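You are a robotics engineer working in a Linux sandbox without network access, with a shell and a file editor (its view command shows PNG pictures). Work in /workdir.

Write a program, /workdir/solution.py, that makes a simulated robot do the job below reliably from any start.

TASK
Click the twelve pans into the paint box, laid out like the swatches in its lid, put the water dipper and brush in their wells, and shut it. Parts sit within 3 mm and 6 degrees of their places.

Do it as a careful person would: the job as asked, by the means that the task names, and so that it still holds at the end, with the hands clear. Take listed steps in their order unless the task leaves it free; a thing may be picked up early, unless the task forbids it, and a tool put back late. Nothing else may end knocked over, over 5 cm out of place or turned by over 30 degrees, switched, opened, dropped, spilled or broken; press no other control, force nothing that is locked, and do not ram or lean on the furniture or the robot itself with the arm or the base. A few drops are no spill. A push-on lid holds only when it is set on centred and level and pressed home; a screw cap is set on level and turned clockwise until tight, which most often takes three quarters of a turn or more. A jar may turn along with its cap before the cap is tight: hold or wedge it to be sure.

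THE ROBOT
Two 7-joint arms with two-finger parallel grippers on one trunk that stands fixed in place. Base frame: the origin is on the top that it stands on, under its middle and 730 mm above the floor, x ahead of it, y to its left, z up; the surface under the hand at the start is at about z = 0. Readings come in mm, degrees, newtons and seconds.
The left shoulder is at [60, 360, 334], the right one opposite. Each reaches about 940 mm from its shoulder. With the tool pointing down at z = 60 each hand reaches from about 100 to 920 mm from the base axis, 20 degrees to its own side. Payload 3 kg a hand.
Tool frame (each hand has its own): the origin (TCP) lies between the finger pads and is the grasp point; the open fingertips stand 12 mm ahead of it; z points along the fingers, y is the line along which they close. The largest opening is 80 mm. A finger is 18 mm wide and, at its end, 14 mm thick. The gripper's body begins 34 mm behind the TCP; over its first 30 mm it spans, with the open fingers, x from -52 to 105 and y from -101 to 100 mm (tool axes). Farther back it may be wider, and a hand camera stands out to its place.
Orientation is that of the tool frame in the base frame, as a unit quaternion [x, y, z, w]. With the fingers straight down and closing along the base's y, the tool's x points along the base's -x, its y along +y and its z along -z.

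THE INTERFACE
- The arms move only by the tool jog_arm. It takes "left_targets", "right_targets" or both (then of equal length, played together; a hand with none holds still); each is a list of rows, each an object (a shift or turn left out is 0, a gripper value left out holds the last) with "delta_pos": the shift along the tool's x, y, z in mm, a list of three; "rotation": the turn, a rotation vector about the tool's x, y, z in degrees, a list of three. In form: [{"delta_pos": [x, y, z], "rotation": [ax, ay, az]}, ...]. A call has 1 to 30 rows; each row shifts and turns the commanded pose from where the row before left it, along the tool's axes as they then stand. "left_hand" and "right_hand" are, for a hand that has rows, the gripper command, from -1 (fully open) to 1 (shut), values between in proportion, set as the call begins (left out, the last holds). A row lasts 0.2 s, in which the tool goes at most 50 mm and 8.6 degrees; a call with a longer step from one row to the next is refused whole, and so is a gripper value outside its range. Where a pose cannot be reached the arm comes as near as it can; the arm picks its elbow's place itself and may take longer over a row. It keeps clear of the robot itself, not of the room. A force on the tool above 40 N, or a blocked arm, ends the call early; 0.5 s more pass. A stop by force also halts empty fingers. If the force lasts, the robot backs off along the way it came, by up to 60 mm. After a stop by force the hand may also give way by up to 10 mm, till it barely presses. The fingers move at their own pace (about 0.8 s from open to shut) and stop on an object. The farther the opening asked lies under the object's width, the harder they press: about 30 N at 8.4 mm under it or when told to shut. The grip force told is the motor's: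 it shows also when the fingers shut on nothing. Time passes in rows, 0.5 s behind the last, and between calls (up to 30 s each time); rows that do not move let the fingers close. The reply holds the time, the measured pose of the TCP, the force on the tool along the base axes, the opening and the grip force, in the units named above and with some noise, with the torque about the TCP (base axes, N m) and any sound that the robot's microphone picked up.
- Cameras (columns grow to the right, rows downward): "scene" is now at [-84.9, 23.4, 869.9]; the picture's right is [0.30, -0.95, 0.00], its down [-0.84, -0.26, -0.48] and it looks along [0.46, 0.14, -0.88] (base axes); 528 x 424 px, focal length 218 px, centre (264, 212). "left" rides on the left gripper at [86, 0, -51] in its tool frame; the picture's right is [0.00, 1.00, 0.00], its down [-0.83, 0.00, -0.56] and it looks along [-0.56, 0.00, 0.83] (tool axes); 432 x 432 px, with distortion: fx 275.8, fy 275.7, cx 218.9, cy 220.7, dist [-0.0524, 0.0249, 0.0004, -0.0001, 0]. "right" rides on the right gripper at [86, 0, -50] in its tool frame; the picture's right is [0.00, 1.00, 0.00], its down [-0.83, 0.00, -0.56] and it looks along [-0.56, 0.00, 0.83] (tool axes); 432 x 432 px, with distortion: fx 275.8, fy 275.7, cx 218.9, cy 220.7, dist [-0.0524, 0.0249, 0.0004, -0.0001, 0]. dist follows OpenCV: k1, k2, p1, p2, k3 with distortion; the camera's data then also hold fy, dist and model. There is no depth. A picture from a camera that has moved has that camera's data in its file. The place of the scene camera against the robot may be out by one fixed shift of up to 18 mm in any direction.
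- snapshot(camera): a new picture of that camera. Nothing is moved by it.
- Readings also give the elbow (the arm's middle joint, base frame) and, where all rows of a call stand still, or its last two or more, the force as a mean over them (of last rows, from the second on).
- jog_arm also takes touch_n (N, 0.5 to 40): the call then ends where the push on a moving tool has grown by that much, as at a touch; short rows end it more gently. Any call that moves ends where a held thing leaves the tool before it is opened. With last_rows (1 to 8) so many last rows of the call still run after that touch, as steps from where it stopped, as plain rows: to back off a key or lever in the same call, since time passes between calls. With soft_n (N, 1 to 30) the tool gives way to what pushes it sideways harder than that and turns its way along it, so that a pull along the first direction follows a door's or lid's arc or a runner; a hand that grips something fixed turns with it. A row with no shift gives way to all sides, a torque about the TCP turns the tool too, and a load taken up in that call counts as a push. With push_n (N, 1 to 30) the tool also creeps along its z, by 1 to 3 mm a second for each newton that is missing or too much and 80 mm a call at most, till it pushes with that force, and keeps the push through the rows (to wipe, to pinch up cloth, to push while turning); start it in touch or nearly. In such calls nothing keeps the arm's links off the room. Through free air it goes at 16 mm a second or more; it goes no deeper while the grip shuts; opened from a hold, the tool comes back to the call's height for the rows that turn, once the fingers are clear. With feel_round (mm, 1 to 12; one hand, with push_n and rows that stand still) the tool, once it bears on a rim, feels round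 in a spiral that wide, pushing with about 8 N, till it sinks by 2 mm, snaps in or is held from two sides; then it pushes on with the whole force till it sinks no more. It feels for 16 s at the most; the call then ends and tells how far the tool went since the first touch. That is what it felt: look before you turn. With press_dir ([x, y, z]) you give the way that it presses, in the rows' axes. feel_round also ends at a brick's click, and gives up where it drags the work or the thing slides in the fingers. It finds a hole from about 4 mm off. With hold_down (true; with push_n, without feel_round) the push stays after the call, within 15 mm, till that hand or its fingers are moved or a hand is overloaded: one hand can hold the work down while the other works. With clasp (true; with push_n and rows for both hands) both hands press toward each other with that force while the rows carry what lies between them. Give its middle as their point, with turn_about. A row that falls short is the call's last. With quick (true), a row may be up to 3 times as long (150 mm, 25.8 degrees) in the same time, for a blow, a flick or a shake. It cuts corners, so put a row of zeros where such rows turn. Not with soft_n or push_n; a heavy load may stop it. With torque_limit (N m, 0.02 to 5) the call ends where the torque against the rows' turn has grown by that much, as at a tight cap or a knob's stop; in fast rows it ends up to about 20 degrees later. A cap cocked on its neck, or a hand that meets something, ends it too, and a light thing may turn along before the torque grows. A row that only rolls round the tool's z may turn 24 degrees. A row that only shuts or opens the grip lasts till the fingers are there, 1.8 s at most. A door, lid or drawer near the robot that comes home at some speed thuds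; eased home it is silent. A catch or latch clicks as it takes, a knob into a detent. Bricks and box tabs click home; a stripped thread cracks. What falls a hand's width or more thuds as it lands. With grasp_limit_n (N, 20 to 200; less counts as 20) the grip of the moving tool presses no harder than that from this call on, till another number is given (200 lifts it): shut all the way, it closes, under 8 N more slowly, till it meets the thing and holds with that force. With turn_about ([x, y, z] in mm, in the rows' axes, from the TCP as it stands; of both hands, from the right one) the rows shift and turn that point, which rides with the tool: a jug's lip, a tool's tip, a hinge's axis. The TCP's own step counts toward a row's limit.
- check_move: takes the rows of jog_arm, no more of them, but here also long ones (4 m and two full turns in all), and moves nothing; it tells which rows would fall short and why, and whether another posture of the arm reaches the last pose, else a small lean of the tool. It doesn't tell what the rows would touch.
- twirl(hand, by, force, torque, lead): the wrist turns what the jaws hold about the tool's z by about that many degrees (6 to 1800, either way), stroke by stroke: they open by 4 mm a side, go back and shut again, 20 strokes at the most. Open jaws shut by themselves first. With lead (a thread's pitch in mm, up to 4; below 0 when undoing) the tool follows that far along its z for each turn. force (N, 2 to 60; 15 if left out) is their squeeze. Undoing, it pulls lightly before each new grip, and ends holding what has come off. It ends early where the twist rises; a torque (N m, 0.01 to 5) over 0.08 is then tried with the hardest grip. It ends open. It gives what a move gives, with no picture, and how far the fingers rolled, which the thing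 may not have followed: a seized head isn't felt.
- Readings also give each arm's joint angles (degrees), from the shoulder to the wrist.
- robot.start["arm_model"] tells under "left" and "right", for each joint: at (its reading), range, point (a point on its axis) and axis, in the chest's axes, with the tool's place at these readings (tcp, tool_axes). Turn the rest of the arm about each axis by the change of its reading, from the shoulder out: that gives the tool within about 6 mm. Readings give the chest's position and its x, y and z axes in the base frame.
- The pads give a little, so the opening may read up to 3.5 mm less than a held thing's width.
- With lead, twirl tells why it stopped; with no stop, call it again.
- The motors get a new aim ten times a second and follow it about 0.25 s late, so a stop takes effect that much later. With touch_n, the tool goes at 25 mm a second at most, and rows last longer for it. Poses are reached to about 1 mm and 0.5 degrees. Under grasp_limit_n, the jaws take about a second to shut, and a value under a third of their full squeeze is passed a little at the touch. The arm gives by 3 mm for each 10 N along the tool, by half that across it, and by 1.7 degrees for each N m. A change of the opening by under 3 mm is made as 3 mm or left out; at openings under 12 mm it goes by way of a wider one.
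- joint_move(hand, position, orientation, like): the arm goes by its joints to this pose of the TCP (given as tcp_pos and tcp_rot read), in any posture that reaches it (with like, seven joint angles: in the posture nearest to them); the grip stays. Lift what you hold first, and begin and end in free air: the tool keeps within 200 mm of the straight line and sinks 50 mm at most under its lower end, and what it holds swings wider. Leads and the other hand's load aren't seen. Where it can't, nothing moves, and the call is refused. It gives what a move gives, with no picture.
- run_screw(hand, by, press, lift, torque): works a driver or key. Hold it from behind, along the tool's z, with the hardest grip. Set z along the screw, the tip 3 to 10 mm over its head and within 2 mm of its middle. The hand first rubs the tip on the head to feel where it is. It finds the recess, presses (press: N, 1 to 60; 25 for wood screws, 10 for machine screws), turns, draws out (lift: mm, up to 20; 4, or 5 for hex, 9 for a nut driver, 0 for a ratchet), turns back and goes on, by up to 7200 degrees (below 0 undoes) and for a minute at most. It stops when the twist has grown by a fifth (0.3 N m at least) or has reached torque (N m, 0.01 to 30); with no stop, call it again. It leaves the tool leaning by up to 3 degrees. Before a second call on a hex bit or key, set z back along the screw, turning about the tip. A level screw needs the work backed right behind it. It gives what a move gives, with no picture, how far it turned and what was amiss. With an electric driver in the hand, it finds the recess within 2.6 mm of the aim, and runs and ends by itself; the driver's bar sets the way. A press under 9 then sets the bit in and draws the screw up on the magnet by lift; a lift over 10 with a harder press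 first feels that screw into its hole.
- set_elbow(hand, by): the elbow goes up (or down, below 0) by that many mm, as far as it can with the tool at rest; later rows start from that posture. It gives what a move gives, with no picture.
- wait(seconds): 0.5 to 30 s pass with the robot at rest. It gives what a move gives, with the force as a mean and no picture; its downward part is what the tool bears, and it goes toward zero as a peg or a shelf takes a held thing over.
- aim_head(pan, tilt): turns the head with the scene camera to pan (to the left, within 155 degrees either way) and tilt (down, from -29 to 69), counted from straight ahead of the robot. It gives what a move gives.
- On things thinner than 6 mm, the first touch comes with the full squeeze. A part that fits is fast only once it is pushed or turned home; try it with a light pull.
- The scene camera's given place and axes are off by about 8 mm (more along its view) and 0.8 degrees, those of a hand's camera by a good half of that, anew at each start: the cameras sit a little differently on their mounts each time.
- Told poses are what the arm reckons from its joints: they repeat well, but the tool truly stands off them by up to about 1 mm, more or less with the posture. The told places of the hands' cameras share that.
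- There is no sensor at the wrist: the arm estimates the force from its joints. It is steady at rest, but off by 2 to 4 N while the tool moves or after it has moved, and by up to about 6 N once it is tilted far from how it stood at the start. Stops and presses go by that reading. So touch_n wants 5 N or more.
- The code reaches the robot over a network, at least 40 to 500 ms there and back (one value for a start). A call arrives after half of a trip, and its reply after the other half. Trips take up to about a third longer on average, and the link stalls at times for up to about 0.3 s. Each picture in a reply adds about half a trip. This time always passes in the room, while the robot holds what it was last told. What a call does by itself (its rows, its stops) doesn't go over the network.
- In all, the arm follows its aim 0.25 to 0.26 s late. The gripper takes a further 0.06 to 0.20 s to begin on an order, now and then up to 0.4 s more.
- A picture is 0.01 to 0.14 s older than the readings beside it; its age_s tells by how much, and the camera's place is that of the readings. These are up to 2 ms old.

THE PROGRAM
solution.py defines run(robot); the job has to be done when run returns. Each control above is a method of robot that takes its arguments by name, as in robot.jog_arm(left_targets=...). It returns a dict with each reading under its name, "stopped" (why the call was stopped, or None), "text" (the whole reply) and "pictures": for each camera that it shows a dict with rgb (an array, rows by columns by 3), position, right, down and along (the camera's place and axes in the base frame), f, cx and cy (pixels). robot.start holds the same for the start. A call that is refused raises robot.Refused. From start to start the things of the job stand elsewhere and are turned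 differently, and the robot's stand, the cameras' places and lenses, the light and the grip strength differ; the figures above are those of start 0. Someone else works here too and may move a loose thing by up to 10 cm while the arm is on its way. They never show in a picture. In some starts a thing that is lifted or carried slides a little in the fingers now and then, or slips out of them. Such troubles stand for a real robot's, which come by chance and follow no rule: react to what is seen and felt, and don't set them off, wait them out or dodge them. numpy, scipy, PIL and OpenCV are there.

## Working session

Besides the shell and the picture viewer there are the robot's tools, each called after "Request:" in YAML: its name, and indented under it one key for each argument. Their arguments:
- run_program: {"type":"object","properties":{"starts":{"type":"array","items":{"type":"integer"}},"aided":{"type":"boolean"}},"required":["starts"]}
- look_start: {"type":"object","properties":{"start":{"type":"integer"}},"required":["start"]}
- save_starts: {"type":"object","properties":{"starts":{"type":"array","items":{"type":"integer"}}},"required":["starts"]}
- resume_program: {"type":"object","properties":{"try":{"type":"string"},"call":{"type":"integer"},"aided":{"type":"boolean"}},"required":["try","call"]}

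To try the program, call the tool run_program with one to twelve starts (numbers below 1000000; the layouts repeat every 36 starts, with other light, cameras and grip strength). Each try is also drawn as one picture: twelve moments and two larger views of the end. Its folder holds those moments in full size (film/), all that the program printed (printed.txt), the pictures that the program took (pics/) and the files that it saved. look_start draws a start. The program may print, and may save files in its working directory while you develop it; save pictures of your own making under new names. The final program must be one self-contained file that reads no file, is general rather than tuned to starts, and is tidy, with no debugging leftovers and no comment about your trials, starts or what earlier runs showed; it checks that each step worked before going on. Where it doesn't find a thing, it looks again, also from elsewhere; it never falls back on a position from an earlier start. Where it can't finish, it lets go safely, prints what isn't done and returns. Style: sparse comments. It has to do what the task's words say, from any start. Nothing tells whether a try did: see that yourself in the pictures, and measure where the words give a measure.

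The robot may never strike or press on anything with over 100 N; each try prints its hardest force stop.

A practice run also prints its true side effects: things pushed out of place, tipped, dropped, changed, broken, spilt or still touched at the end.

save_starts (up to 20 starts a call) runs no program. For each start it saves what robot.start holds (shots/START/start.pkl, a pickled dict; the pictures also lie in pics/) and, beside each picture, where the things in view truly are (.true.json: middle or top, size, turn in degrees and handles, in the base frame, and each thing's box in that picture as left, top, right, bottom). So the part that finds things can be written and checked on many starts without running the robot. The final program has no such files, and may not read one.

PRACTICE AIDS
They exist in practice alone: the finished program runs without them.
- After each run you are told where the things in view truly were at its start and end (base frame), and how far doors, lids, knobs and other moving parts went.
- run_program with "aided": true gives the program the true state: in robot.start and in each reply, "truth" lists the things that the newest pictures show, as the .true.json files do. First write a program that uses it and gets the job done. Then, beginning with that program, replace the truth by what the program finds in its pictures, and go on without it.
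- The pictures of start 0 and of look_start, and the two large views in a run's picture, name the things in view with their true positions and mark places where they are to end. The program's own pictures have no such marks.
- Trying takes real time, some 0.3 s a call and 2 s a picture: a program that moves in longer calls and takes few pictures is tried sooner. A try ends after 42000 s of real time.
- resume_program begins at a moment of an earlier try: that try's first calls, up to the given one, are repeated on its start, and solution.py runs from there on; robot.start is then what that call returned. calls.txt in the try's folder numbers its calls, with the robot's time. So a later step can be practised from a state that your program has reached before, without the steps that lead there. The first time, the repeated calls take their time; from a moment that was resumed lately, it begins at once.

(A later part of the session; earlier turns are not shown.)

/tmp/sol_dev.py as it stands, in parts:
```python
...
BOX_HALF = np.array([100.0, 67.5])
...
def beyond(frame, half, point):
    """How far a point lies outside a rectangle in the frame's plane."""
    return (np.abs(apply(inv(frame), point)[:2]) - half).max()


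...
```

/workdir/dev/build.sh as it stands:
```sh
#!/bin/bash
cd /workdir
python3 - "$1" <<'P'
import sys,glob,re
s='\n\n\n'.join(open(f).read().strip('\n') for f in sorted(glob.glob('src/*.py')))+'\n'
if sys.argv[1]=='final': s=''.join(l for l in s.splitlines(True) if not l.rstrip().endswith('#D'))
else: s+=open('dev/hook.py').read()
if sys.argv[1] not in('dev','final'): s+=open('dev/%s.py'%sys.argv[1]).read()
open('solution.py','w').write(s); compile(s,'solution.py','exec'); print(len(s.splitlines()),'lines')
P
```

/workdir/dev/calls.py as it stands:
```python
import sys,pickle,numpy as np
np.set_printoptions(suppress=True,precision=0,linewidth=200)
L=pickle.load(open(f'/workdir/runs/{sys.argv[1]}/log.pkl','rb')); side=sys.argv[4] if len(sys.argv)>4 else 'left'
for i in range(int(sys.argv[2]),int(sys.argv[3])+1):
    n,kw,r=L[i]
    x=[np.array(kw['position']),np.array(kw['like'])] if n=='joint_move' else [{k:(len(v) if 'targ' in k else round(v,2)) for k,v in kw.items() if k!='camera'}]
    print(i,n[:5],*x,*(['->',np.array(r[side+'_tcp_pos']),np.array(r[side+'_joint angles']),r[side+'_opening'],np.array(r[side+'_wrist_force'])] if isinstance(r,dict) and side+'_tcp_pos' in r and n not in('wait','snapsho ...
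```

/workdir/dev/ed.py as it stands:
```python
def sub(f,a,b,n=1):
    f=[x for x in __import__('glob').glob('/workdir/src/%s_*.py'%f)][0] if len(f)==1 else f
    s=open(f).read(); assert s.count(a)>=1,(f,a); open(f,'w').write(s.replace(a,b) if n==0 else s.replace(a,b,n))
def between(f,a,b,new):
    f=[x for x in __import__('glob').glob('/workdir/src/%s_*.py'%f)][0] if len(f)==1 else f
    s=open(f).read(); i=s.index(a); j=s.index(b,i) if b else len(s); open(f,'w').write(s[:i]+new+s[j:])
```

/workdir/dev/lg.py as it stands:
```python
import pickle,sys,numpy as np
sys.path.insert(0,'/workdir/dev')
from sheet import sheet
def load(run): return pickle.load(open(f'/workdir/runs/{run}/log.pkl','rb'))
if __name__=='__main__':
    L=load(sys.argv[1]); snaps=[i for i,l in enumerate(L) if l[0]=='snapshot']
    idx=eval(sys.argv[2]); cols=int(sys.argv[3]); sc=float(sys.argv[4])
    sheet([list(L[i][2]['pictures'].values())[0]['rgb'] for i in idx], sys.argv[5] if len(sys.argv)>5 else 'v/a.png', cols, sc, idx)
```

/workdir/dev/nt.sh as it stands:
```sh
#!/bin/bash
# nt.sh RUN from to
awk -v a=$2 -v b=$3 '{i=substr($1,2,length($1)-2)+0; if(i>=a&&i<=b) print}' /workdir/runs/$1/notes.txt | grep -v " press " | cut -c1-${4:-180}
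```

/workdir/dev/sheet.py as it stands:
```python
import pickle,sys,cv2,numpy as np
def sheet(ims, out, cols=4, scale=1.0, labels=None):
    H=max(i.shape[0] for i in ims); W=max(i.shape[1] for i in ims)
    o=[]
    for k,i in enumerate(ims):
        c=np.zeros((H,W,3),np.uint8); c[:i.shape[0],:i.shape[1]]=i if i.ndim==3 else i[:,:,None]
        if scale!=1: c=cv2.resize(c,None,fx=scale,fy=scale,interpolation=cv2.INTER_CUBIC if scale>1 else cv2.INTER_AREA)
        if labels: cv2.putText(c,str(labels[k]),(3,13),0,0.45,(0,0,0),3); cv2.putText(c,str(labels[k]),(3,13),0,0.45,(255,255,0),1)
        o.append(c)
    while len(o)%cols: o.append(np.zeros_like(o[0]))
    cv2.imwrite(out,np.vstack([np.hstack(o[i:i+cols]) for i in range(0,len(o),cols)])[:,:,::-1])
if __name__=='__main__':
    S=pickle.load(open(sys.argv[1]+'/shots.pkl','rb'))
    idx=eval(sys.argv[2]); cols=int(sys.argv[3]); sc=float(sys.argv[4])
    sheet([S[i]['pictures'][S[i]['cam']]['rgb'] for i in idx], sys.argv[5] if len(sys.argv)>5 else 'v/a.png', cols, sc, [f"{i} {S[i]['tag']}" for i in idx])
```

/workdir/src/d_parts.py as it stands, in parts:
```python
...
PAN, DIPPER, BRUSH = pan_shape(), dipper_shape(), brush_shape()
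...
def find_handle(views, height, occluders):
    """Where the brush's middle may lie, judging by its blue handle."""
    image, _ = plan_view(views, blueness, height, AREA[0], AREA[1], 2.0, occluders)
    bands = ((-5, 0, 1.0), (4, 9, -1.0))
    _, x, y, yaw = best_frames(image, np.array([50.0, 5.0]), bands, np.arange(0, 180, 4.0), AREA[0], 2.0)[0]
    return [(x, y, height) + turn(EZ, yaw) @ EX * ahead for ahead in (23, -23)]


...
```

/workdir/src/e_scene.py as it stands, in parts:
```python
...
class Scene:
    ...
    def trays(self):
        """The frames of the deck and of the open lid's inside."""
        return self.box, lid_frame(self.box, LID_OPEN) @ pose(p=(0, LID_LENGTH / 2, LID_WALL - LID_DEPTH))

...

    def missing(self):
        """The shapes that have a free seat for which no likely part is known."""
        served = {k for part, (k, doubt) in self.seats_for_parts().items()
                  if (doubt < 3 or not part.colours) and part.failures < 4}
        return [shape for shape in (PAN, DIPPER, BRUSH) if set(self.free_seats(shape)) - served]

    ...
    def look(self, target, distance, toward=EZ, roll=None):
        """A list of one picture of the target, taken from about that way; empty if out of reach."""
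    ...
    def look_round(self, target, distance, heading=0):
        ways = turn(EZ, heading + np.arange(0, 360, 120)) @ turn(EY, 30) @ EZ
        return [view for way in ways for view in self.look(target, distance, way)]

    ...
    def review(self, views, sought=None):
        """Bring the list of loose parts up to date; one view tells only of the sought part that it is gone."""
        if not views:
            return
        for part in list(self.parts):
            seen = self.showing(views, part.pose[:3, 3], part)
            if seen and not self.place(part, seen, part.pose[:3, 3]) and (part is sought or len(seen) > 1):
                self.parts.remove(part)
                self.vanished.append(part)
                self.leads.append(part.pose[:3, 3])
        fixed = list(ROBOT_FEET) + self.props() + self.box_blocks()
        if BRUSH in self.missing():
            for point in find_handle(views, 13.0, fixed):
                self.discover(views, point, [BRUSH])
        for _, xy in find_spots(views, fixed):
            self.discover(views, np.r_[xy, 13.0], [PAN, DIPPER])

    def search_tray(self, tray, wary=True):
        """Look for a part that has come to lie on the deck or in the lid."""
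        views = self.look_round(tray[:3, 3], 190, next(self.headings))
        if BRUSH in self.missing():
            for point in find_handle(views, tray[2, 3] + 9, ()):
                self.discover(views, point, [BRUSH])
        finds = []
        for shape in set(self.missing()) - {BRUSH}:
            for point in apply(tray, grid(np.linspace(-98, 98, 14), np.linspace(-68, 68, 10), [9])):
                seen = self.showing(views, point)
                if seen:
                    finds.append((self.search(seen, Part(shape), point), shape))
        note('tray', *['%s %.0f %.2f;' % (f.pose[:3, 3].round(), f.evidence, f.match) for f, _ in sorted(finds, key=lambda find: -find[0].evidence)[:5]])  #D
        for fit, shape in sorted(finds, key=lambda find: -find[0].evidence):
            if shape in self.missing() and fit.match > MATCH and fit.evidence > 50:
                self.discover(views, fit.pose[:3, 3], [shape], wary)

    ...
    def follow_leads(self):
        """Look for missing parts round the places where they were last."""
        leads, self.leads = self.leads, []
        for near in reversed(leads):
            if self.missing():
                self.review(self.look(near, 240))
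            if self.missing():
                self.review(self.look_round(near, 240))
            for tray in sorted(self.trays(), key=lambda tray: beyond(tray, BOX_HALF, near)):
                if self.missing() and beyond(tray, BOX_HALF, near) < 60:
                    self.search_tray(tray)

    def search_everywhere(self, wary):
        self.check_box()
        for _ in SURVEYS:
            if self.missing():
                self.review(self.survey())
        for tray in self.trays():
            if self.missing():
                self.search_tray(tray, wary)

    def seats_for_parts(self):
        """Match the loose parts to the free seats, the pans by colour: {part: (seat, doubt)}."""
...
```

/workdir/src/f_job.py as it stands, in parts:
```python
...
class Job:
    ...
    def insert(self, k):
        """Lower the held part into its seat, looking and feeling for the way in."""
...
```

Request:
run_program:
  starts: [132,137,139,140,141,142,143,144,145,146]

```text
start 132: the program ran to its end; ended at 1737 s after 1189 calls; force stops 0; side effects: none; picture: runs/032_start132/film.png
truly, at the start (base frame, mm): paint box middle [552.0, 226.0, 14.0], turned 178.0 degrees; water dipper middle [224.0, 75.0, 17.0], turned -9.0 degrees; watercolor brush middle [807.0, 22.0, 14.0], turned 41.0 degrees; yellow paint pan middle [411.0, 229.0, 13.0], turned -4.0 degrees; orange paint pan middle [164.0, 180.0, 13.0], turned 130.0 degrees; red paint pan middle [319.0, 312.0, 7.0], turned 64.0 degrees; purple paint pan middle [282.0, 130.0, 15.0], turned -123.0 degrees; teal paint pan middle [225.0, 203.0, 15.0], turned -155.0 degrees; green paint pan middle [659.0, 386.0, 7.0], turned -95.0 degrees; beige paint pan middle [828.0, 283.0, 7.0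], turned 79.0 degrees; brown paint pan middle [601.0, 345.0, 7.0], turned -69.0 degrees; black paint pan middle [390.0, 128.0, 15.0], turned 173.0 degrees; paint box leaflet middle [640.0, -247.0, 133.0], turned -179.0 degrees; paint box lid middle [547.0, 92.0, 48.0], turned to 150.0 degrees (shut 0.0, open 150.0)
truly, at the end (base frame, mm): paint box middle [590.0, 224.0, 14.0], turned 179.0 degrees; water dipper middle [517.0, 203.0, 25.0], turned -100.0 degrees; watercolor brush middle [591.0, 273.0, 21.0], turned 179.0 degrees; yellow paint pan middle [667.0, 178.0, 24.0], turned -1.0 degrees; orange paint pan middle [644.0, 179.0, 24.0], turned 178.0 degrees; red paint pan middle [620.0, 179.0, 24.0], turned -1.0 degrees; pink paint pan middle [597.0, 180.0, 24.0], turned -2.0 degrees; purple paint pan middle [573.0, 180.0, 24.0], turned 179.0 degrees; blue paint pan middle [550.0, 181.0, 24.0], turned 179.0 degrees; teal paint pan middle [668.0, 228.0, 23.0], turned 179.0 degrees; green paint pan middle [645.0, 229.0, 23.0], turned -1.0 degrees; beige paint pan middle [621.0, 229.0, 23.0], turned -1.0 degrees; brown paint pan middle [598.0, 230.0, 23.0], turned -1.0 degrees; gray paint pan middle [574.0, 230.0, 23.0], turned -1.0 degrees; black paint pan middle [551.0, 231.0, 22.0], turned 179.0 degrees; paint box lid middle [590.0, 225.0, 34.0], turned to -0.0 degrees (shut 0.0, open 150.0)
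truly, parts that move: paint box lid turns from 0 (shut) to 150 (open) degrees: 150 at the start, -0 to 150 on the way, -0 at the end
Trying again: the pan does not lie as it did.
Trying again: the pan does not lie as it did.
Trying again: a pan had to be freed first.
The paint box is filled and shut.
cpu 336 s, wall 1803 s, 1190 calls, 183 pictures

start 137: the program ran to its end; ended at 883 s after 733 calls; force stops 0; side effects: none; picture: runs/032_start137/film.png
truly, at the start (base frame, mm): paint box middle [450.0, 100.0, 15.0], turned 180.0 degrees; water dipper middle [187.0, -87.0, 17.0], turned 157.0 degrees; watercolor brush middle [667.0, -79.0, 14.0], turned 152.0 degrees; yellow paint pan middle [420.0, 209.0, 7.0], turned -173.0 degrees; orange paint pan middle [233.0, 296.0, 7.0], turned 57.0 degrees; red paint pan middle [108.0, 63.0, 15.0], turned -98.0 degrees; pink paint pan middle [552.0, 304.0, 7.0], turned 45.0 degrees; purple paint pan middle [167.0, 124.0, 15.0], turned 69.0 degrees; blue paint pan middle [656.0, 181.0, 12.0], turned -115.0 degrees; teal paint pan middle [97.0, 147.0, 15.0], turned 30.0 degrees; green paint pan middle [695.0, 110.0, 15.0], turned -134.0 degrees; beige paint pan middle [761.0, 223.0, 7.0], turned -85.0 degrees; brown paint pan middle [583.0, 215.0, 7.0], turned 100.0 degrees; gray paint pan middle [748.0, 58.0, 15.0], turned 134.0 degrees; black paint pan middle [372.0, 279.0, 7.0], turned 112.0 degrees; paint box lid middle [450.0, -35.0, 46.0], turned to 150.0 degrees (shut 0.0, open 150.0)
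truly, at the end (base frame, mm): paint box middle [451.0, 100.0, 15.0], turned -180.0 degrees; water dipper middle [378.0, 77.0, 26.0], turned 68.0 degrees; watercolor brush middle [450.0, 148.0, 23.0], turned 180.0 degrees; yellow paint pan middle [529.0, 56.0, 24.0], turned -180.0 degrees; orange paint pan middle [505.0, 56.0, 24.0], turned -180.0 degrees; red paint pan middle [482.0, 56.0, 24.0], turned 0.0 degrees; pink paint pan middle [458.0, 56.0, 24.0], turned 0.0 degrees; purple paint pan middle [435.0, 55.0, 24.0], turned -180.0 degrees; blue paint pan middle [411.0, 55.0, 24.0], turned -180.0 degrees; teal paint pan middle [529.0, 106.0, 24.0], turned -180.0 degrees; green paint pan middle [505.0, 106.0, 24.0], turned -180.0 degrees; beige paint pan middle [482.0, 106.0, 24.0], turned -180.0 degrees; brown paint pan middle [458.0, 106.0, 24.0], turned 180.0 degrees; gray paint pan middle [435.0, 105.0, 24.0], turned -180.0 degrees; black paint pan middle [411.0, 105.0, 24.0], turned 0.0 degrees; paint box lid middle [451.0, 100.0, 35.0], turned to -0.0 degrees (shut 0.0, open 150.0)
truly, parts that move: paint box lid turns from 0 (shut) to 150 (open) degrees: 150 at the start, -0 to 150 on the way, -0 at the end
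The paint box is filled and shut.
cpu 79 s, wall 916 s, 734 calls, 93 pictures

start 139: the program ran to its end; ended at 952 s after 744 calls; force stops 0; side effects: none; picture: runs/032_start139/film.png
truly, at the start (base frame, mm): paint box middle [550.0, 100.0, 15.0], turned -180.0 degrees; water dipper middle [264.0, -8.0, 17.0], turned -84.0 degrees; watercolor brush middle [794.0, -79.0, 14.0], turned 119.0 degrees; yellow paint pan middle [404.0, 159.0, 15.0], turned 146.0 degrees; orange paint pan middle [237.0, 293.0, 7.0], turned -163.0 degrees; red paint pan middle [270.0, 141.0, 15.0], turned -22.0 degrees; pink paint pan middle [750.0, 145.0, 15.0], turned 46.0 degrees; purple paint pan middle [275.0, 56.0, 15.0], turned 2.0 degrees; blue paint pan middle [688.0, 158.0, 15.0], turned 165.0 degrees; teal paint pan middle [292.0, 272.0, 7.0], turned 144.0 degrees; green paint pan middle [798.0, 214.0, 7.0], turned 131.0 degrees; brown paint pan middle [713.0, 91.0, 15.0], turned 170.0 degrees; gray paint pan middle [861.0, 112.0, 15.0], turned 39.0 degrees; black paint pan middle [163.0, 69.0, 12.0], turned -141.0 degrees; paint box lid middle [550.0, -35.0, 46.0], turned to 150.0 degrees (shut 0.0, open 150.0); green project board middle [550.0, 10.0, 4.0], turned -180.0 degrees
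truly, at the end (base frame, mm): paint box middle [551.0, 99.0, 15.0], turned 180.0 degrees; water dipper middle [478.0, 77.0, 26.0], turned -158.0 degrees; watercolor brush middle [551.0, 148.0, 23.0], turned -180.0 degrees; yellow paint pan middle [629.0, 55.0, 24.0], turned 180.0 degrees; orange paint pan middle [605.0, 55.0, 24.0], turned 180.0 degrees; red paint pan middle [582.0, 55.0, 24.0], turned 0.0 degrees; pink paint pan middle [558.0, 55.0, 24.0], turned 0.0 degrees; purple paint pan middle [535.0, 55.0, 24.0], turned 0.0 degrees; blue paint pan middle [511.0, 55.0, 24.0], turned 180.0 degrees; teal paint pan middle [629.0, 105.0, 24.0], turned 180.0 degrees; green paint pan middle [605.0, 105.0, 24.0], turned 180.0 degrees; beige paint pan middle [582.0, 105.0, 24.0], turned 180.0 degrees; brown paint pan middle [558.0, 105.0, 24.0], turned 180.0 degrees; gray paint pan middle [535.0, 105.0, 24.0], turned 0.0 degrees; black paint pan middle [511.0, 105.0, 24.0], turned 180.0 degrees; paint box lid middle [551.0, 100.0, 35.0], turned to -0.0 degrees (shut 0.0, open 150.0)
truly, parts that move: paint box lid turns from 0 (shut) to 150 (open) degrees: 150 at the start, -0 to 150 on the way, -0 at the end
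The paint box is filled and shut.
cpu 76 s, wall 998 s, 745 calls, 96 pictures

start 140: the program ran to its end; ended at 869 s after 694 calls; force stops 0; side effects: none; picture: runs/032_start140/film.png
truly, at the start (base frame, mm): paint box middle [556.0, 66.0, 15.0], turned 148.0 degrees; water dipper middle [265.0, -58.0, 17.0], turned -170.0 degrees; watercolor brush middle [782.0, -45.0, 14.0], turned -127.0 degrees; yellow paint pan middle [406.0, 236.0, 7.0], turned 0.0 degrees; orange paint pan middle [245.0, 339.0, 7.0], turned 60.0 degrees; red paint pan middle [276.0, 240.0, 7.0], turned -70.0 degrees; pink paint pan middle [704.0, 93.0, 15.0], turned 16.0 degrees; purple paint pan middle [325.0, 78.0, 15.0], turned 164.0 degrees; blue paint pan middle [683.0, 339.0, 7.0], turned 106.0 degrees; teal paint pan middle [232.0, 73.0, 15.0], turned -122.0 degrees; green paint pan middle [678.0, 258.0, 7.0], turned -29.0 degrees; beige paint pan middle [836.0, 133.0, 15.0], turned 78.0 degrees; brown paint pan middle [616.0, 226.0, 7.0], turned -106.0 degrees; gray paint pan middle [881.0, 173.0, 15.0], turned 163.0 degrees; black paint pan middle [392.0, 169.0, 15.0], turned 108.0 degrees; paint box lid middle [484.0, -48.0, 46.0], turned to 150.0 degrees (shut 0.0, open 150.0)
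truly, at the end (base frame, mm): paint box middle [557.0, 65.0, 15.0], turned 148.0 degrees; water dipper middle [483.0, 87.0, 26.0], turned 84.0 degrees; watercolor brush middle [583.0, 107.0, 23.0], turned 148.0 degrees; yellow paint pan middle [599.0, -13.0, 24.0], turned -32.0 degrees; orange paint pan middle [579.0, -1.0, 24.0], turned -33.0 degrees; red paint pan middle [560.0, 12.0, 24.0], turned -33.0 degrees; pink paint pan middle [540.0, 24.0, 24.0], turned -32.0 degrees; purple paint pan middle [520.0, 37.0, 24.0], turned 148.0 degrees; blue paint pan middle [500.0, 49.0, 24.0], turned -32.0 degrees; teal paint pan middle [626.0, 29.0, 24.0], turned -32.0 degrees; green paint pan middle [606.0, 41.0, 24.0], turned -32.0 degrees; beige paint pan middle [586.0, 54.0, 24.0], turned 148.0 degrees; brown paint pan middle [566.0, 66.0, 24.0], turned -32.0 degrees; gray paint pan middle [546.0, 79.0, 24.0], turned -32.0 degrees; black paint pan middle [527.0, 92.0, 24.0], turned 148.0 degrees; paint box lid middle [557.0, 66.0, 35.0], turned to -0.0 degrees (shut 0.0, open 150.0)
truly, parts that move: paint box lid turns from 0 (shut) to 150 (open) degrees: 150 at the start, -0 to 150 on the way, -0 at the end
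The paint box is filled and shut.
cpu 63 s, wall 923 s, 695 calls, 83 pictures

start 141: the program ran to its end; ended at 989 s after 693 calls; force stops 0; side effects: none; picture: runs/032_start141/film.png
truly, at the start (base frame, mm): paint box middle [439.0, 187.0, 14.0], turned -167.0 degrees; water dipper middle [171.0, -6.0, 17.0], turned -114.0 degrees; watercolor brush middle [662.0, -53.0, 14.0], turned 135.0 degrees; yellow paint pan middle [341.0, 61.0, 15.0], turned 179.0 degrees; orange paint pan middle [210.0, 250.0, 7.0], turned -66.0 degrees; red paint pan middle [141.0, 208.0, 7.0], turned -106.0 degrees; pink paint pan middle [639.0, 94.0, 15.0], turned -94.0 degrees; purple paint pan middle [74.0, 146.0, 15.0], turned 176.0 degrees; blue paint pan middle [606.0, 131.0, 15.0], turned 108.0 degrees; teal paint pan middle [209.0, 168.0, 15.0], turned 127.0 degrees; green paint pan middle [576.0, 224.0, 7.0], turned 177.0 degrees; beige paint pan middle [759.0, 165.0, 15.0], turned -34.0 degrees; brown paint pan middle [551.0, 311.0, 7.0], turned -109.0 degrees; gray paint pan middle [718.0, 331.0, 7.0], turned -49.0 degrees; black paint pan middle [290.0, 78.0, 15.0], turned 173.0 degrees; paint box lid middle [469.0, 56.0, 47.0], turned to 150.0 degrees (shut 0.0, open 150.0)
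truly, at the end (base frame, mm): paint box middle [440.0, 187.0, 13.0], turned -167.0 degrees; water dipper middle [374.0, 151.0, 26.0], turned 143.0 degrees; watercolor brush middle [429.0, 235.0, 17.0], turned -167.0 degrees; yellow paint pan middle [526.0, 163.0, 24.0], turned -167.0 degrees; orange paint pan middle [504.0, 158.0, 24.0], turned 13.0 degrees; red paint pan middle [481.0, 152.0, 24.0], turned 13.0 degrees; pink paint pan middle [458.0, 147.0, 25.0], turned -167.0 degrees; purple paint pan middle [435.0, 142.0, 25.0], turned -167.0 degrees; blue paint pan middle [412.0, 136.0, 26.0], turned 13.0 degrees; teal paint pan middle [515.0, 212.0, 20.0], turned -166.0 degrees; green paint pan middle [492.0, 206.0, 20.0], turned -166.0 degrees; beige paint pan middle [469.0, 201.0, 21.0], turned 13.0 degrees; brown paint pan middle [446.0, 196.0, 21.0], turned -167.0 degrees; gray paint pan middle [423.0, 190.0, 21.0], turned -167.0 degrees; black paint pan middle [401.0, 185.0, 22.0], turned -167.0 degrees; paint box lid middle [440.0, 190.0, 33.0], turned to -0.0 degrees (shut 0.0, open 150.0)
truly, parts that move: paint box lid turns from 0 (shut) to 150 (open) degrees: 150 at the start, -0 to 150 on the way, -0 at the end
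The paint box is filled and shut.
cpu 64 s, wall 1004 s, 694 calls, 84 pictures

start 142: the program ran to its end; ended at 817 s after 687 calls; force stops 0; side effects: none; picture: runs/032_start142/film.png
truly, at the start (base frame, mm): paint box middle [450.0, 100.0, 15.0], turned 180.0 degrees; water dipper middle [165.0, -9.0, 17.0], turned 100.0 degrees; watercolor brush middle [782.0, -24.0, 14.0], turned 80.0 degrees; yellow paint pan middle [361.0, 247.0, 7.0], turned -90.0 degrees; orange paint pan middle [88.0, 140.0, 15.0], turned -36.0 degrees; red paint pan middle [145.0, 218.0, 7.0], turned 13.0 degrees; pink paint pan middle [623.0, 295.0, 7.0], turned 42.0 degrees; purple paint pan middle [94.0, 77.0, 15.0], turned 36.0 degrees; blue paint pan middle [635.0, 84.0, 15.0], turned -134.0 degrees; teal paint pan middle [207.0, 92.0, 15.0], turned -25.0 degrees; green paint pan middle [666.0, 152.0, 15.0], turned 97.0 degrees; beige paint pan middle [769.0, 189.0, 11.0], turned -162.0 degrees; brown paint pan middle [580.0, 228.0, 7.0], turned 37.0 degrees; gray paint pan middle [803.0, 104.0, 15.0], turned 6.0 degrees; black paint pan middle [307.0, 63.0, 15.0], turned 158.0 degrees; paint box lid middle [450.0, -35.0, 46.0], turned to 150.0 degrees (shut 0.0, open 150.0)
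truly, at the end (base frame, mm): paint box middle [451.0, 100.0, 15.0], turned 180.0 degrees; water dipper middle [377.0, 78.0, 26.0], turned -18.0 degrees; watercolor brush middle [450.0, 149.0, 23.0], turned 180.0 degrees; yellow paint pan middle [529.0, 55.0, 24.0], turned 0.0 degrees; orange paint pan middle [505.0, 55.0, 24.0], turned -1.0 degrees; red paint pan middle [482.0, 56.0, 24.0], turned 180.0 degrees; pink paint pan middle [458.0, 56.0, 24.0], turned 0.0 degrees; purple paint pan middle [435.0, 56.0, 24.0], turned 0.0 degrees; blue paint pan middle [411.0, 56.0, 24.0], turned -180.0 degrees; teal paint pan middle [529.0, 105.0, 24.0], turned 0.0 degrees; green paint pan middle [505.0, 105.0, 24.0], turned 180.0 degrees; beige paint pan middle [482.0, 106.0, 24.0], turned 180.0 degrees; brown paint pan middle [458.0, 106.0, 24.0], turned 0.0 degrees; gray paint pan middle [435.0, 106.0, 24.0], turned 0.0 degrees; black paint pan middle [411.0, 106.0, 24.0], turned 180.0 degrees; paint box lid middle [451.0, 100.0, 35.0], turned to -0.0 degrees (shut 0.0, open 150.0)
truly, parts that move: paint box lid turns from 0 (shut) to 150 (open) degrees: 150 at the start, -0 to 150 on the way, -0 at the end
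The paint box is filled and shut.
cpu 61 s, wall 869 s, 688 calls, 81 pictures

start 143: the program ran to its end; ended at 947 s after 759 calls; force stops 0; side effects: none; picture: runs/032_start143/film.png
truly, at the start (base frame, mm): paint box middle [550.0, 150.0, 15.0], turned 180.0 degrees; water dipper middle [323.0, -12.0, 17.0], turned 96.0 degrees; watercolor brush middle [862.0, -14.0, 14.0], turned -130.0 degrees; yellow paint pan middle [357.0, 120.0, 15.0], turned -151.0 degrees; orange paint pan middle [306.0, 194.0, 15.0], turned 178.0 degrees; red paint pan middle [216.0, 164.0, 15.0], turned -131.0 degrees; pink paint pan middle [752.0, 233.0, 12.0], turned -137.0 degrees; purple paint pan middle [218.0, 256.0, 7.0], turned 108.0 degrees; blue paint pan middle [562.0, 370.0, 7.0], turned -89.0 degrees; teal paint pan middle [268.0, 267.0, 7.0], turned 98.0 degrees; green paint pan middle [762.0, 289.0, 7.0], turned 157.0 degrees; beige paint pan middle [917.0, 153.0, 15.0], turned 74.0 degrees; brown paint pan middle [603.0, 291.0, 7.0], turned 103.0 degrees; gray paint pan middle [889.0, 103.0, 15.0], turned 109.0 degrees; black paint pan middle [419.0, 145.0, 15.0], turned 175.0 degrees; paint box lid middle [550.0, 15.0, 46.0], turned to 150.0 degrees (shut 0.0, open 150.0)
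truly, at the end (base frame, mm): paint box middle [551.0, 150.0, 15.0], turned 180.0 degrees; water dipper middle [478.0, 128.0, 26.0], turned 20.0 degrees; watercolor brush middle [552.0, 198.0, 23.0], turned 180.0 degrees; yellow paint pan middle [629.0, 106.0, 24.0], turned -180.0 degrees; orange paint pan middle [605.0, 106.0, 24.0], turned -180.0 degrees; red paint pan middle [582.0, 106.0, 24.0], turned 180.0 degrees; pink paint pan middle [558.0, 106.0, 24.0], turned 180.0 degrees; purple paint pan middle [535.0, 106.0, 24.0], turned 180.0 degrees; blue paint pan middle [511.0, 106.0, 24.0], turned -180.0 degrees; teal paint pan middle [629.0, 156.0, 24.0], turned 180.0 degrees; green paint pan middle [605.0, 156.0, 24.0], turned 180.0 degrees; beige paint pan middle [582.0, 156.0, 24.0], turned -180.0 degrees; brown paint pan middle [558.0, 156.0, 24.0], turned -180.0 degrees; gray paint pan middle [535.0, 156.0, 24.0], turned 180.0 degrees; black paint pan middle [511.0, 156.0, 24.0], turned -180.0 degrees; paint box lid middle [551.0, 151.0, 35.0], turned to -0.0 degrees (shut 0.0, open 150.0)
truly, parts that move: paint box lid turns from 0 (shut) to 150 (open) degrees: 150 at the start, -0 to 150 on the way, -0 at the end
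Trying again: the part slipped out of the fingers.
The paint box is filled and shut.
cpu 144 s, wall 1053 s, 760 calls, 98 pictures

start 144: the program ran to its end; ended at 1319 s after 939 calls; force stops 0; side effects: none; picture: runs/032_start144/film.png
truly, at the start (base frame, mm): paint box middle [441.0, 216.0, 12.0], turned 39.0 degrees; water dipper middle [148.0, -27.0, 17.0], turned 91.0 degrees; watercolor brush middle [724.0, -17.0, 14.0], turned 162.0 degrees; yellow paint pan middle [290.0, 146.0, 15.0], turned 162.0 degrees; orange paint pan middle [199.0, 102.0, 15.0], turned 10.0 degrees; red paint pan middle [222.0, 334.0, 7.0], turned -132.0 degrees; pink paint pan middle [603.0, 298.0, 7.0], turned -158.0 degrees; purple paint pan middle [85.0, 193.0, 10.0], turned -91.0 degrees; blue paint pan middle [627.0, 251.0, 7.0], turned 180.0 degrees; teal paint pan middle [113.0, 97.0, 15.0], turned -111.0 degrees; green paint pan middle [615.0, 198.0, 7.0], turned 86.0 degrees; beige paint pan middle [812.0, 299.0, 7.0], turned 156.0 degrees; brown paint pan middle [625.0, 151.0, 15.0], turned -27.0 degrees; gray paint pan middle [725.0, 311.0, 7.0], turned -67.0 degrees; black paint pan middle [476.0, 56.0, 15.0], turned -20.0 degrees; paint box lid middle [355.0, 322.0, 38.0], turned to 150.0 degrees (shut 0.0, open 150.0)
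truly, at the end (base frame, mm): paint box middle [520.0, 161.0, 13.0], turned 34.0 degrees; water dipper middle [569.0, 221.0, 20.0], turned -162.0 degrees; watercolor brush middle [548.0, 121.0, 23.0], turned 34.0 degrees; yellow paint pan middle [431.0, 155.0, 22.0], turned 34.0 degrees; orange paint pan middle [451.0, 168.0, 22.0], turned -146.0 degrees; red paint pan middle [470.0, 181.0, 21.0], turned -146.0 degrees; pink paint pan middle [490.0, 194.0, 20.0], turned -146.0 degrees; purple paint pan middle [509.0, 207.0, 19.0], turned 34.0 degrees; blue paint pan middle [529.0, 220.0, 18.0], turned -147.0 degrees; teal paint pan middle [459.0, 113.0, 25.0], turned -146.0 degrees; green paint pan middle [478.0, 126.0, 24.0], turned 34.0 degrees; beige paint pan middle [498.0, 139.0, 23.0], turned 34.0 degrees; brown paint pan middle [517.0, 152.0, 22.0], turned 33.0 degrees; gray paint pan middle [537.0, 165.0, 22.0], turned -146.0 degrees; black paint pan middle [556.0, 178.0, 21.0], turned 33.0 degrees; paint box lid middle [521.0, 161.0, 33.0], turned to -0.0 degrees (shut 0.0, open 150.0)
truly, parts that move: paint box lid turns from 0 (shut) to 150 (open) degrees: 150 at the start, -0 to 150 on the way, -0 at the end
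Trying again: no way to take hold of a pan.
Trying again: no way to take hold of a pan.
Trying again: a pan had to be freed first.
Trying again: a pan had to be freed first.
Trying again: no way to take hold of a pan.
Trying again: a pan had to be freed first.
The paint box is filled and shut.
cpu 236 s, wall 1415 s, 940 calls, 129 pictures

start 145: the program ran to its end; ended at 826 s after 699 calls; force stops 0; side effects: none; picture: runs/032_start145/film.png
truly, at the start (base frame, mm): paint box middle [450.0, 100.0, 15.0], turned 180.0 degrees; water dipper middle [214.0, -91.0, 17.0], turned -175.0 degrees; watercolor brush middle [706.0, -66.0, 14.0], turned -63.0 degrees; yellow paint pan middle [270.0, 62.0, 15.0], turned 132.0 degrees; orange paint pan middle [208.0, 65.0, 15.0], turned 60.0 degrees; red paint pan middle [115.0, 235.0, 7.0], turned 46.0 degrees; pink paint pan middle [681.0, 74.0, 15.0], turned 130.0 degrees; purple paint pan middle [64.0, 57.0, 13.0], turned -106.0 degrees; blue paint pan middle [554.0, 249.0, 7.0], turned -30.0 degrees; teal paint pan middle [115.0, 101.0, 15.0], turned -157.0 degrees; green paint pan middle [575.0, 184.0, 12.0], turned -167.0 degrees; beige paint pan middle [761.0, 96.0, 15.0], turned 92.0 degrees; brown paint pan middle [660.0, 225.0, 7.0], turned 162.0 degrees; gray paint pan middle [767.0, 161.0, 15.0], turned -139.0 degrees; black paint pan middle [404.0, 242.0, 7.0], turned 100.0 degrees; paint box lid middle [450.0, -35.0, 46.0], turned to 150.0 degrees (shut 0.0, open 150.0)
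truly, at the end (base frame, mm): paint box middle [451.0, 100.0, 15.0], turned 180.0 degrees; water dipper middle [378.0, 78.0, 26.0], turned 78.0 degrees; watercolor brush middle [450.0, 148.0, 23.0], turned -180.0 degrees; yellow paint pan middle [529.0, 56.0, 24.0], turned -180.0 degrees; orange paint pan middle [505.0, 56.0, 24.0], turned 180.0 degrees; red paint pan middle [482.0, 56.0, 24.0], turned -179.0 degrees; pink paint pan middle [458.0, 56.0, 24.0], turned 180.0 degrees; purple paint pan middle [435.0, 56.0, 24.0], turned 0.0 degrees; blue paint pan middle [411.0, 56.0, 24.0], turned 180.0 degrees; teal paint pan middle [529.0, 106.0, 24.0], turned 180.0 degrees; green paint pan middle [505.0, 106.0, 24.0], turned -180.0 degrees; beige paint pan middle [482.0, 106.0, 24.0], turned 0.0 degrees; brown paint pan middle [458.0, 106.0, 24.0], turned -180.0 degrees; gray paint pan middle [435.0, 106.0, 24.0], turned -180.0 degrees; black paint pan middle [411.0, 106.0, 24.0], turned -1.0 degrees; paint box lid middle [451.0, 101.0, 35.0], turned to -0.0 degrees (shut 0.0, open 150.0)
truly, parts that move: paint box lid turns from 0 (shut) to 150 (open) degrees: 150 at the start, -0 to 150 on the way, -0 at the end
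The paint box is filled and shut.
cpu 65 s, wall 883 s, 700 calls, 84 pictures

start 146: the program ran to its end; ended at 1047 s after 784 calls; force stops 0; side effects: none; picture: runs/032_start146/film.png
truly, at the start (base frame, mm): paint box middle [574.0, 199.0, 12.0], turned -6.0 degrees; water dipper middle [293.0, -14.0, 17.0], turned 149.0 degrees; watercolor brush middle [862.0, -39.0, 14.0], turned 28.0 degrees; yellow paint pan middle [612.0, 53.0, 15.0], turned -137.0 degrees; orange paint pan middle [244.0, 278.0, 7.0], turned -160.0 degrees; red paint pan middle [240.0, 50.0, 15.0], turned -37.0 degrees; pink paint pan middle [691.0, 88.0, 15.0], turned -145.0 degrees; purple paint pan middle [174.0, 153.0, 15.0], turned 63.0 degrees; blue paint pan middle [712.0, 307.0, 7.0], turned -160.0 degrees; teal paint pan middle [284.0, 146.0, 15.0], turned -169.0 degrees; green paint pan middle [720.0, 179.0, 13.0], turned 154.0 degrees; beige paint pan middle [851.0, 236.0, 7.0], turned -77.0 degrees; brown paint pan middle [762.0, 90.0, 15.0], turned -71.0 degrees; gray paint pan middle [897.0, 93.0, 15.0], turned -119.0 degrees; black paint pan middle [427.0, 240.0, 7.0], turned 86.0 degrees; paint box lid middle [588.0, 335.0, 34.0], turned to 150.0 degrees (shut 0.0, open 150.0)
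truly, at the end (base frame, mm): paint box middle [576.0, 199.0, 12.0], turned -6.0 degrees; water dipper middle [651.0, 214.0, 22.0], turned -110.0 degrees; watercolor brush middle [572.0, 150.0, 24.0], turned -6.0 degrees; yellow paint pan middle [503.0, 251.0, 17.0], turned 174.0 degrees; orange paint pan middle [527.0, 248.0, 17.0], turned 174.0 degrees; red paint pan middle [550.0, 246.0, 17.0], turned -6.0 degrees; pink paint pan middle [573.0, 244.0, 17.0], turned 174.0 degrees; purple paint pan middle [597.0, 241.0, 18.0], turned 174.0 degrees; blue paint pan middle [620.0, 239.0, 18.0], turned 175.0 degrees; teal paint pan middle [498.0, 201.0, 21.0], turned 174.0 degrees; green paint pan middle [522.0, 199.0, 21.0], turned 175.0 degrees; beige paint pan middle [545.0, 196.0, 21.0], turned 175.0 degrees; brown paint pan middle [568.0, 194.0, 21.0], turned -6.0 degrees; gray paint pan middle [592.0, 192.0, 21.0], turned -6.0 degrees; black paint pan middle [615.0, 189.0, 22.0], turned 174.0 degrees; paint box lid middle [576.0, 199.0, 32.0], turned to -0.0 degrees (shut 0.0, open 150.0)
truly, parts that move: paint box lid turns from 0 (shut) to 150 (open) degrees: 150 at the start, -0 to 150 on the way, -0 at the end
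Trying again: the part slipped out of the fingers.
Trying again: the pan does not lie as it did.
Trying again: the colour of a pan is in doubt.
The paint box is filled and shut.
cpu 159 s, wall 1137 s, 785 calls, 104 pictures
```

```bash
cd /workdir && grep -E "PRINT|DRAG|DRAW" -B4 runs/032_start146/notes.txt | grep -v " press " | cut -c1-150; echo ======; grep -E "PRINT|DRAG|DRAW|STOW|FETCH" runs/032_start144/notes.txt | cut -c1-110 | grep -E -B2 -A1 "PRINT|DRAG|DRAW"
```

```text
[172] grasp left direct [  0.   0.  12. 180.  -0.   0.] cost 0.00 lean 0.00 [ 13.2  11.5   3.8 157.5  -4.2  11.2 -73.2]
[175]   hover [ 0.06 -0.1  -0.22 -0.02  0.05 -0.19] 0.91 [426.81 240.5    6.39]
[178]   gripped 29.00 30.00 [-0.16  0.03 -0.09]
[181]    call joint_move ['stopped (left hand): the held thing left the tool; the commanded pose is now the measured one']
[181] PRINT Trying again: the part slipped out of the fingers.
--
[189]   place pan [691.21  88.51  14.15] tilt 0 ev 392 m 0.88 1 3
[189] STOW pan 0 0.00 [612.25  53.37  14.13] 6 t 255.40
[191] grasp left direct [  0.   0.  12. 180.  -0.   0.] cost 0.00 lean 0.00 [  20.    36.9    9.2  108.2   -9.6   35.5 -101.8]
[194]   hover [-0.   -0.06 -0.14 -0.02  0.    0.04] 0.60 [612.29  53.33  14.  ]
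[194] PRINT Trying again: the pan does not lie as it did.
--
[301]   seated 3 [ 0.14  0.01  0.21 -0.03 -1.16 -0.35] [60.22  0.53]
[306]   place pan [618.22  59.65  18.92] tilt 106 ev -26 m 0.05 1 3
[306]   place pan [670.79  52.67  14.57] tilt 0 ev 220 m 0.93 1 1
[306] STOW pan None inf [670.79  52.67  14.57] 2 t 439.90
[306] PRINT Trying again: the colour of a pan is in doubt.
--
[774] lid 20 -4.50 [-19.1  31.7   8.1 111.1  35.3  53.9 -42.6]
[776]    call jog_arm ['heard: click']
[780]   top 0.07 heard: click
[784] PRINT The paint box is filled and shut.
[784] PRINT cpu 159 s, wall 1137 s, 785 calls, 104 pictures
======
[106] STOW pan 1 0.00 [240.31  55.41  14.45] 5 t 158.40
[142] STOW pan 2 0.00 [221.97 334.54   6.47] 2 t 205.40
[142] PRINT Trying again: no way to take hold of a pan.
[150] STOW pan 11 0.00 [476.    56.27  14.25] 4 t 223.40
--
[426] STOW pan 6 0.00 [240.08  55.27  14.46] 5 t 565.20
[460] STOW pan 4 inf [ 84.75 192.23   9.48] 0 t 608.70
[502] PRINT Trying again: no way to take hold of a pan.
[511] STOW pan 2 0.00 [221.88 334.54   6.47] 3 t 656.90
[518] DRAW BOX [ 27.58 -23.14   0.  ] 3
[536] PRINT Trying again: a pan had to be freed first.
[546] STOW pan 4 0.00 [ 84.76 192.48   9.1 ] 1 t 706.90
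--
[586] STOW pan 4 0.00 [300.07  53.72  14.42] 3 t 767.50
[624] STOW pan 2 0.00 [221.9  334.49   6.36] 4 t 812.00
[630] DRAW BOX [ 33.83 -12.31   0.  ] 3
[652] PRINT Trying again: a pan had to be freed first.
[661] STOW pan 2 0.00 [221.88 334.42   6.41] 5 t 863.10
[669] PRINT Trying again: no way to take hold of a pan.
[755] STOW pan 2 0.00 [221.68 334.53   6.51] 10 t 1065.70
[762] DRAW BOX [ 27.58 -23.14   0.  ] 3
[782] PRINT Trying again: a pan had to be freed first.
[792] STOW pan 2 0.00 [221.82 334.47   6.46] 11 t 1118.50
--
[881] grasp left FETCH [ -12.19   -0.      9.96 -178.46    0.     23.49] cost 14.15 lean 14.99 [ 27.1  60.6   
[898] STOW brush 13 0.00 [600.32 -64.47  13.35] 0 t 1257.00
[939] PRINT The paint box is filled and shut.
[939] PRINT cpu 236 s, wall 1415 s, 940 calls, 129 pictures
```

```bash
cd /workdir && dev/nt.sh 032_start146 181 330 130 | grep -E "place|STOW|PRINT|tray|seated" | head -50; python3 dev/lg.py 032_start146 '[189,194,306]' 3 0.8 v/a.png
```

```text
[181] PRINT Trying again: the part slipped out of the fingers.
[189]   place pan [612.25  53.37  14.13] tilt 0 ev 409 m 0.87 1 3
[189]   place pan [691.21  88.51  14.15] tilt 0 ev 392 m 0.88 1 3
[189] STOW pan 0 0.00 [612.25  53.37  14.13] 6 t 255.40
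[194] PRINT Trying again: the pan does not lie as it did.
[202]   place pan [453.05 187.91  10.95] tilt 38 ev 57 m 0.34 1 1
[202]   place dipper [482.49 273.43  39.87] tilt 90 ev 22 m 0.28 1 0
[202]   place pan [427.74 265.61  10.65] tilt 13 ev 59 m 0.34 1 0
[205]   place pan [283.84 145.96  14.34] tilt 0 ev 417 m 0.87 1 3
[205]   place pan [243.87 278.06   6.42] tilt 0 ev 274 m 0.72 1 2
[214]   place pan [612.4   60.86  21.93] tilt 145 ev -18 m 0.08 1 3
[214]   place pan [283.97 145.92  14.11] tilt 0 ev 464 m 0.84 2 3
[214]   place pan [691.24  88.53  14.2 ] tilt 0 ev 375 m 0.88 1 3
[214]   place pan [243.87 278.     6.32] tilt 0 ev 324 m 0.71 1 3
[214]   place pan [674.65  50.42  14.61] tilt 170 ev 32 m 0.35 1 0
[214]   place pan [498.73 276.23   9.33] tilt 116 ev 10 m 0.35 3 0
[214]   place dipper [531.26 270.94  20.47] tilt 115 ev 4 m 0.33 3 0
[214]   place pan [558.32 268.75  12.33] tilt 116 ev 31 m 0.36 3 0
[214]   place dipper [559.67 267.53  16.77] tilt 64 ev 0 m 0.29 3 0
[223] tray [585. 209.  25.] 287 0.88; [586. 211.  25.] 134 0.24; [618. 239.  19.] 134 0.53; [520. 199.  23.] 98 0.47; [504. 252.  
[223]   place pan [585.02 208.54  24.87] tilt 4 ev 287 m 0.88 3 0
[234]   place pan [691.28  88.54  14.23] tilt 0 ev 358 m 0.84 1 3
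[234]   place pan [585.05 208.53  24.94] tilt 4 ev 568 m 0.84 3 3
[234]   place dipper [721.55 200.72  14.02] tilt 16 ev 32 m 0.36 1 0
[234]   place pan [768.78 197.8   13.77] tilt 43 ev 48 m 0.37 1 0
[234]   place pan [610.8  265.89  10.55] tilt 116 ev 40 m 0.33 3 0
[234]   place pan [577.32 268.91  10.01] tilt 123 ev 52 m 0.31 3 0
[234]   place pan [604.4  266.28   9.91] tilt 122 ev 54 m 0.42 3 0
[234]   place pan [691.41 249.83   6.57] tilt 0 ev 22 m 0.34 2 0
[234] STOW pan 11 0.00 [585.05 208.53  24.94] 6 t 347.10
[266]   seated 11 [ 0.17 -0.04  0.16  0.12 -1.   -0.18] [57.14  0.5 ]
[270]   place pan [612.15  47.76  19.51] tilt 124 ev -27 m 0.05 1 3
[270]   place pan [690.88  88.49  14.55] tilt 0 ev 350 m 0.86 1 3
[270]   place pan [670.72  52.64  14.47] tilt 0 ev 110 m 0.88 1 0
[270] STOW pan 3 0.00 [690.88  88.49  14.55] 8 t 397.40
[301]   seated 3 [ 0.14  0.01  0.21 -0.03 -1.16 -0.35] [60.22  0.53]
[306]   place pan [618.22  59.65  18.92] tilt 106 ev -26 m 0.05 1 3
[306]   place pan [670.79  52.67  14.57] tilt 0 ev 220 m 0.93 1 1
[306] STOW pan None inf [670.79  52.67  14.57] 2 t 439.90
[306] PRINT Trying again: the colour of a pan is in doubt.
[314]   place pan [762.18  90.34  14.29] tilt 0 ev 385 m 0.88 1 3
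[314]   place pan [670.82  52.58  14.39] tilt 0 ev 323 m 0.91 1 2
[314] STOW pan 9 0.00 [762.18  90.34  14.29] 5 t 450.30
```

View /workdir/v/a.png

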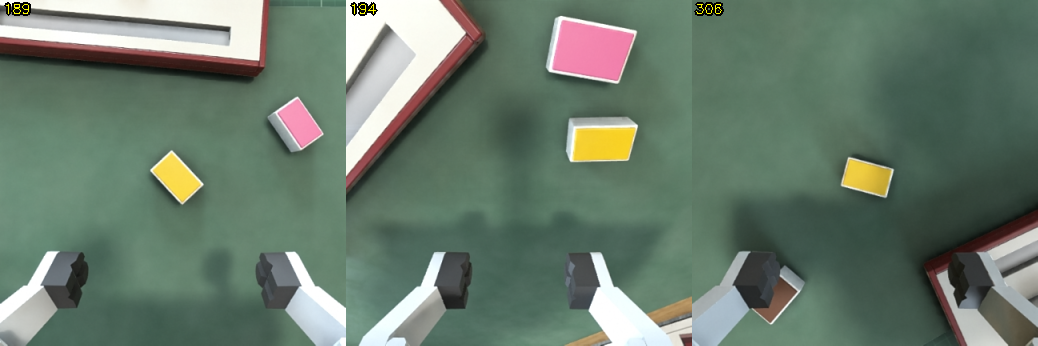

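```bash
cd /workdir && dev/nt.sh 032_start146 181 205 130; grep -n "place pan \[4[25]" runs/032_start146/notes.txt | head -12 | cut -c1-120; python3 dev/calls.py 032_start146 182 205 | grep joint_move | cut -c1-150;  dev/nt.sh 032_start146 0 60 100 | grep "place pan"
```

```text
[181]    call joint_move ['stopped (left hand): the held thing left the tool; the commanded pose is now the measured one']
[181] PRINT Trying again: the part slipped out of the fingers.
[186]   track box [-0.3   0.44  0.06 -0.1  -0.05 -0.03] 0.86
[189]   place pan [612.25  53.37  14.13] tilt 0 ev 409 m 0.87 1 3
[189]   place pan [691.21  88.51  14.15] tilt 0 ev 392 m 0.88 1 3
[189] STOW pan 0 0.00 [612.25  53.37  14.13] 6 t 255.40
[191] grasp left direct [  0.   0.  12. 180.  -0.   0.] cost 0.00 lean 0.00 [  20.    36.9    9.2  108.2   -9.6   35.5 -101.8]
[194]   hover [-0.   -0.06 -0.14 -0.02  0.    0.04] 0.60 [612.29  53.33  14.  ]
[194] PRINT Trying again: the pan does not lie as it did.
[199]   track box [-0.05 -0.04  0.08 -0.07  0.05  0.04] 0.86
[202]   place pan [453.05 187.91  10.95] tilt 38 ev 57 m 0.34 1 1
[202]   place dipper [482.49 273.43  39.87] tilt 90 ev 22 m 0.28 1 0
[202]   place pan [427.74 265.61  10.65] tilt 13 ev 59 m 0.34 1 0
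[205]   place pan [283.84 145.96  14.34] tilt 0 ev 417 m 0.87 1 3
[205]   place pan [243.87 278.06   6.42] tilt 0 ev 274 m 0.72 1 2
17:[48]   place pan [426.47 240.2    6.46] tilt 0 ev 209 m 0.90 2 0
77:[168]   place pan [426.71 240.44   6.61] tilt 0 ev 309 m 0.90 1 2
78:[168]   place pan [454.35 188.92  13.49] tilt 48 ev 60 m 0.46 1 0
93:[202]   place pan [453.05 187.91  10.95] tilt 38 ev 57 m 0.34 1 1
95:[202]   place pan [427.74 265.61  10.65] tilt 13 ev 59 m 0.34 1 0
[48]   place pan [239.82  50.17  14.52] tilt 0 ev 208 m 0.82 2 0
[48]   place pan [290.81 -14.23  14.55] tilt 180 ev 37 m 0.44 2 0
[48]   place pan [762.18  90.21  14.18] tilt 0 ev 293 m 0.86 3 0
[48]   place pan [612.28  53.2   14.24] tilt 0 ev 260 m 0.81 3 0
[48]   place pan [283.82 146.05  14.37] tilt 0 ev 312 m 0.85 3 0
[48]   place pan [173.69 152.96  14.45] tilt 0 ev 211 m 0.87 2 0
[48]   place pan [720.29 179.04  13.06] tilt 28 ev 298 m 0.91 3 0
[48]   place pan [691.06  88.55  14.19] tilt 0 ev 285 m 0.85 3 0
[48]   place pan [851.   236.07   5.92] tilt 0 ev 172 m 0.76 2 0
[48]   place pan [243.88 278.24   6.48] tilt 0 ev 183 m 0.77 2 0
[48]   place pan [711.18 307.79   6.6 ] tilt 0 ev 198 m 0.66 3 0
[48]   place pan [896.99  93.3   14.48] tilt 0 ev 103 m 0.81 1 0
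[48]   place pan [426.47 240.2    6.46] tilt 0 ev 209 m 0.90 2 0
[48]   place pan [587.75 268.37  10.38] tilt 116 ev 25 m 0.36 3 0
[48]   place pan [556.37 271.72  10.3 ] tilt 116 ev 52 m 0.40 3 0
[48]   place pan [523.92 275.01  10.09] tilt 116 ev 47 m 0.34 3 0
[48]   place pan [635.   265.82  11.66] tilt 64 ev 48 m 0.31 3 0
[51]   place pan [711.67 307.73   6.47] tilt 0 ev 293 m 0.71 1 3
```

```bash
cd /workdir && python3 - <<'E'
import sys; sys.path.insert(0,'dev')
from ed import *
between('e','    def missing(self):','        return [shape for shape','''    def missing(self, wary=False):
        """The shapes with a free seat for which no likely part is known; if wary, no plainly seen one."""
        served = {k for part, (k, doubt) in self.seats_for_parts().items()
                  if (doubt < 3 or not part.colours) and part.failures < 4 and part.evidence > 90 * wary}
''')
sub('e',"""        if BRUSH in self.missing():
            for point in find_handle(views, tray""","""        if BRUSH in self.missing(wary):
            for point in find_handle(views, tray""")
sub('e',"for shape in set(self.missing()) - {BRUSH}:","for shape in set(self.missing(wary)) - {BRUSH}:")
sub('e',"if shape in self.missing() and fit.match","if shape in self.missing(wary) and fit.match")
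between('e','        for near in reversed(leads):','    def search_everywhere','''        for near in reversed(leads):
            if self.missing(wary=True):
                self.review(self.look(near, 240))
            if self.missing(wary=True):
                self.review(self.look_round(near, 240))
            for tray in sorted(self.trays(), key=lambda tray: beyond(tray, BOX_HALF, near)):
                if self.missing(wary=True) and beyond(tray, BOX_HALF, near) < 60:
                    self.search_tray(tray, wary=True)

''')
sub('e',"def search_tray(self, tray, wary=True):","def search_tray(self, tray, wary):")
E
dev/build.sh dev
```

```text
2020 lines
```

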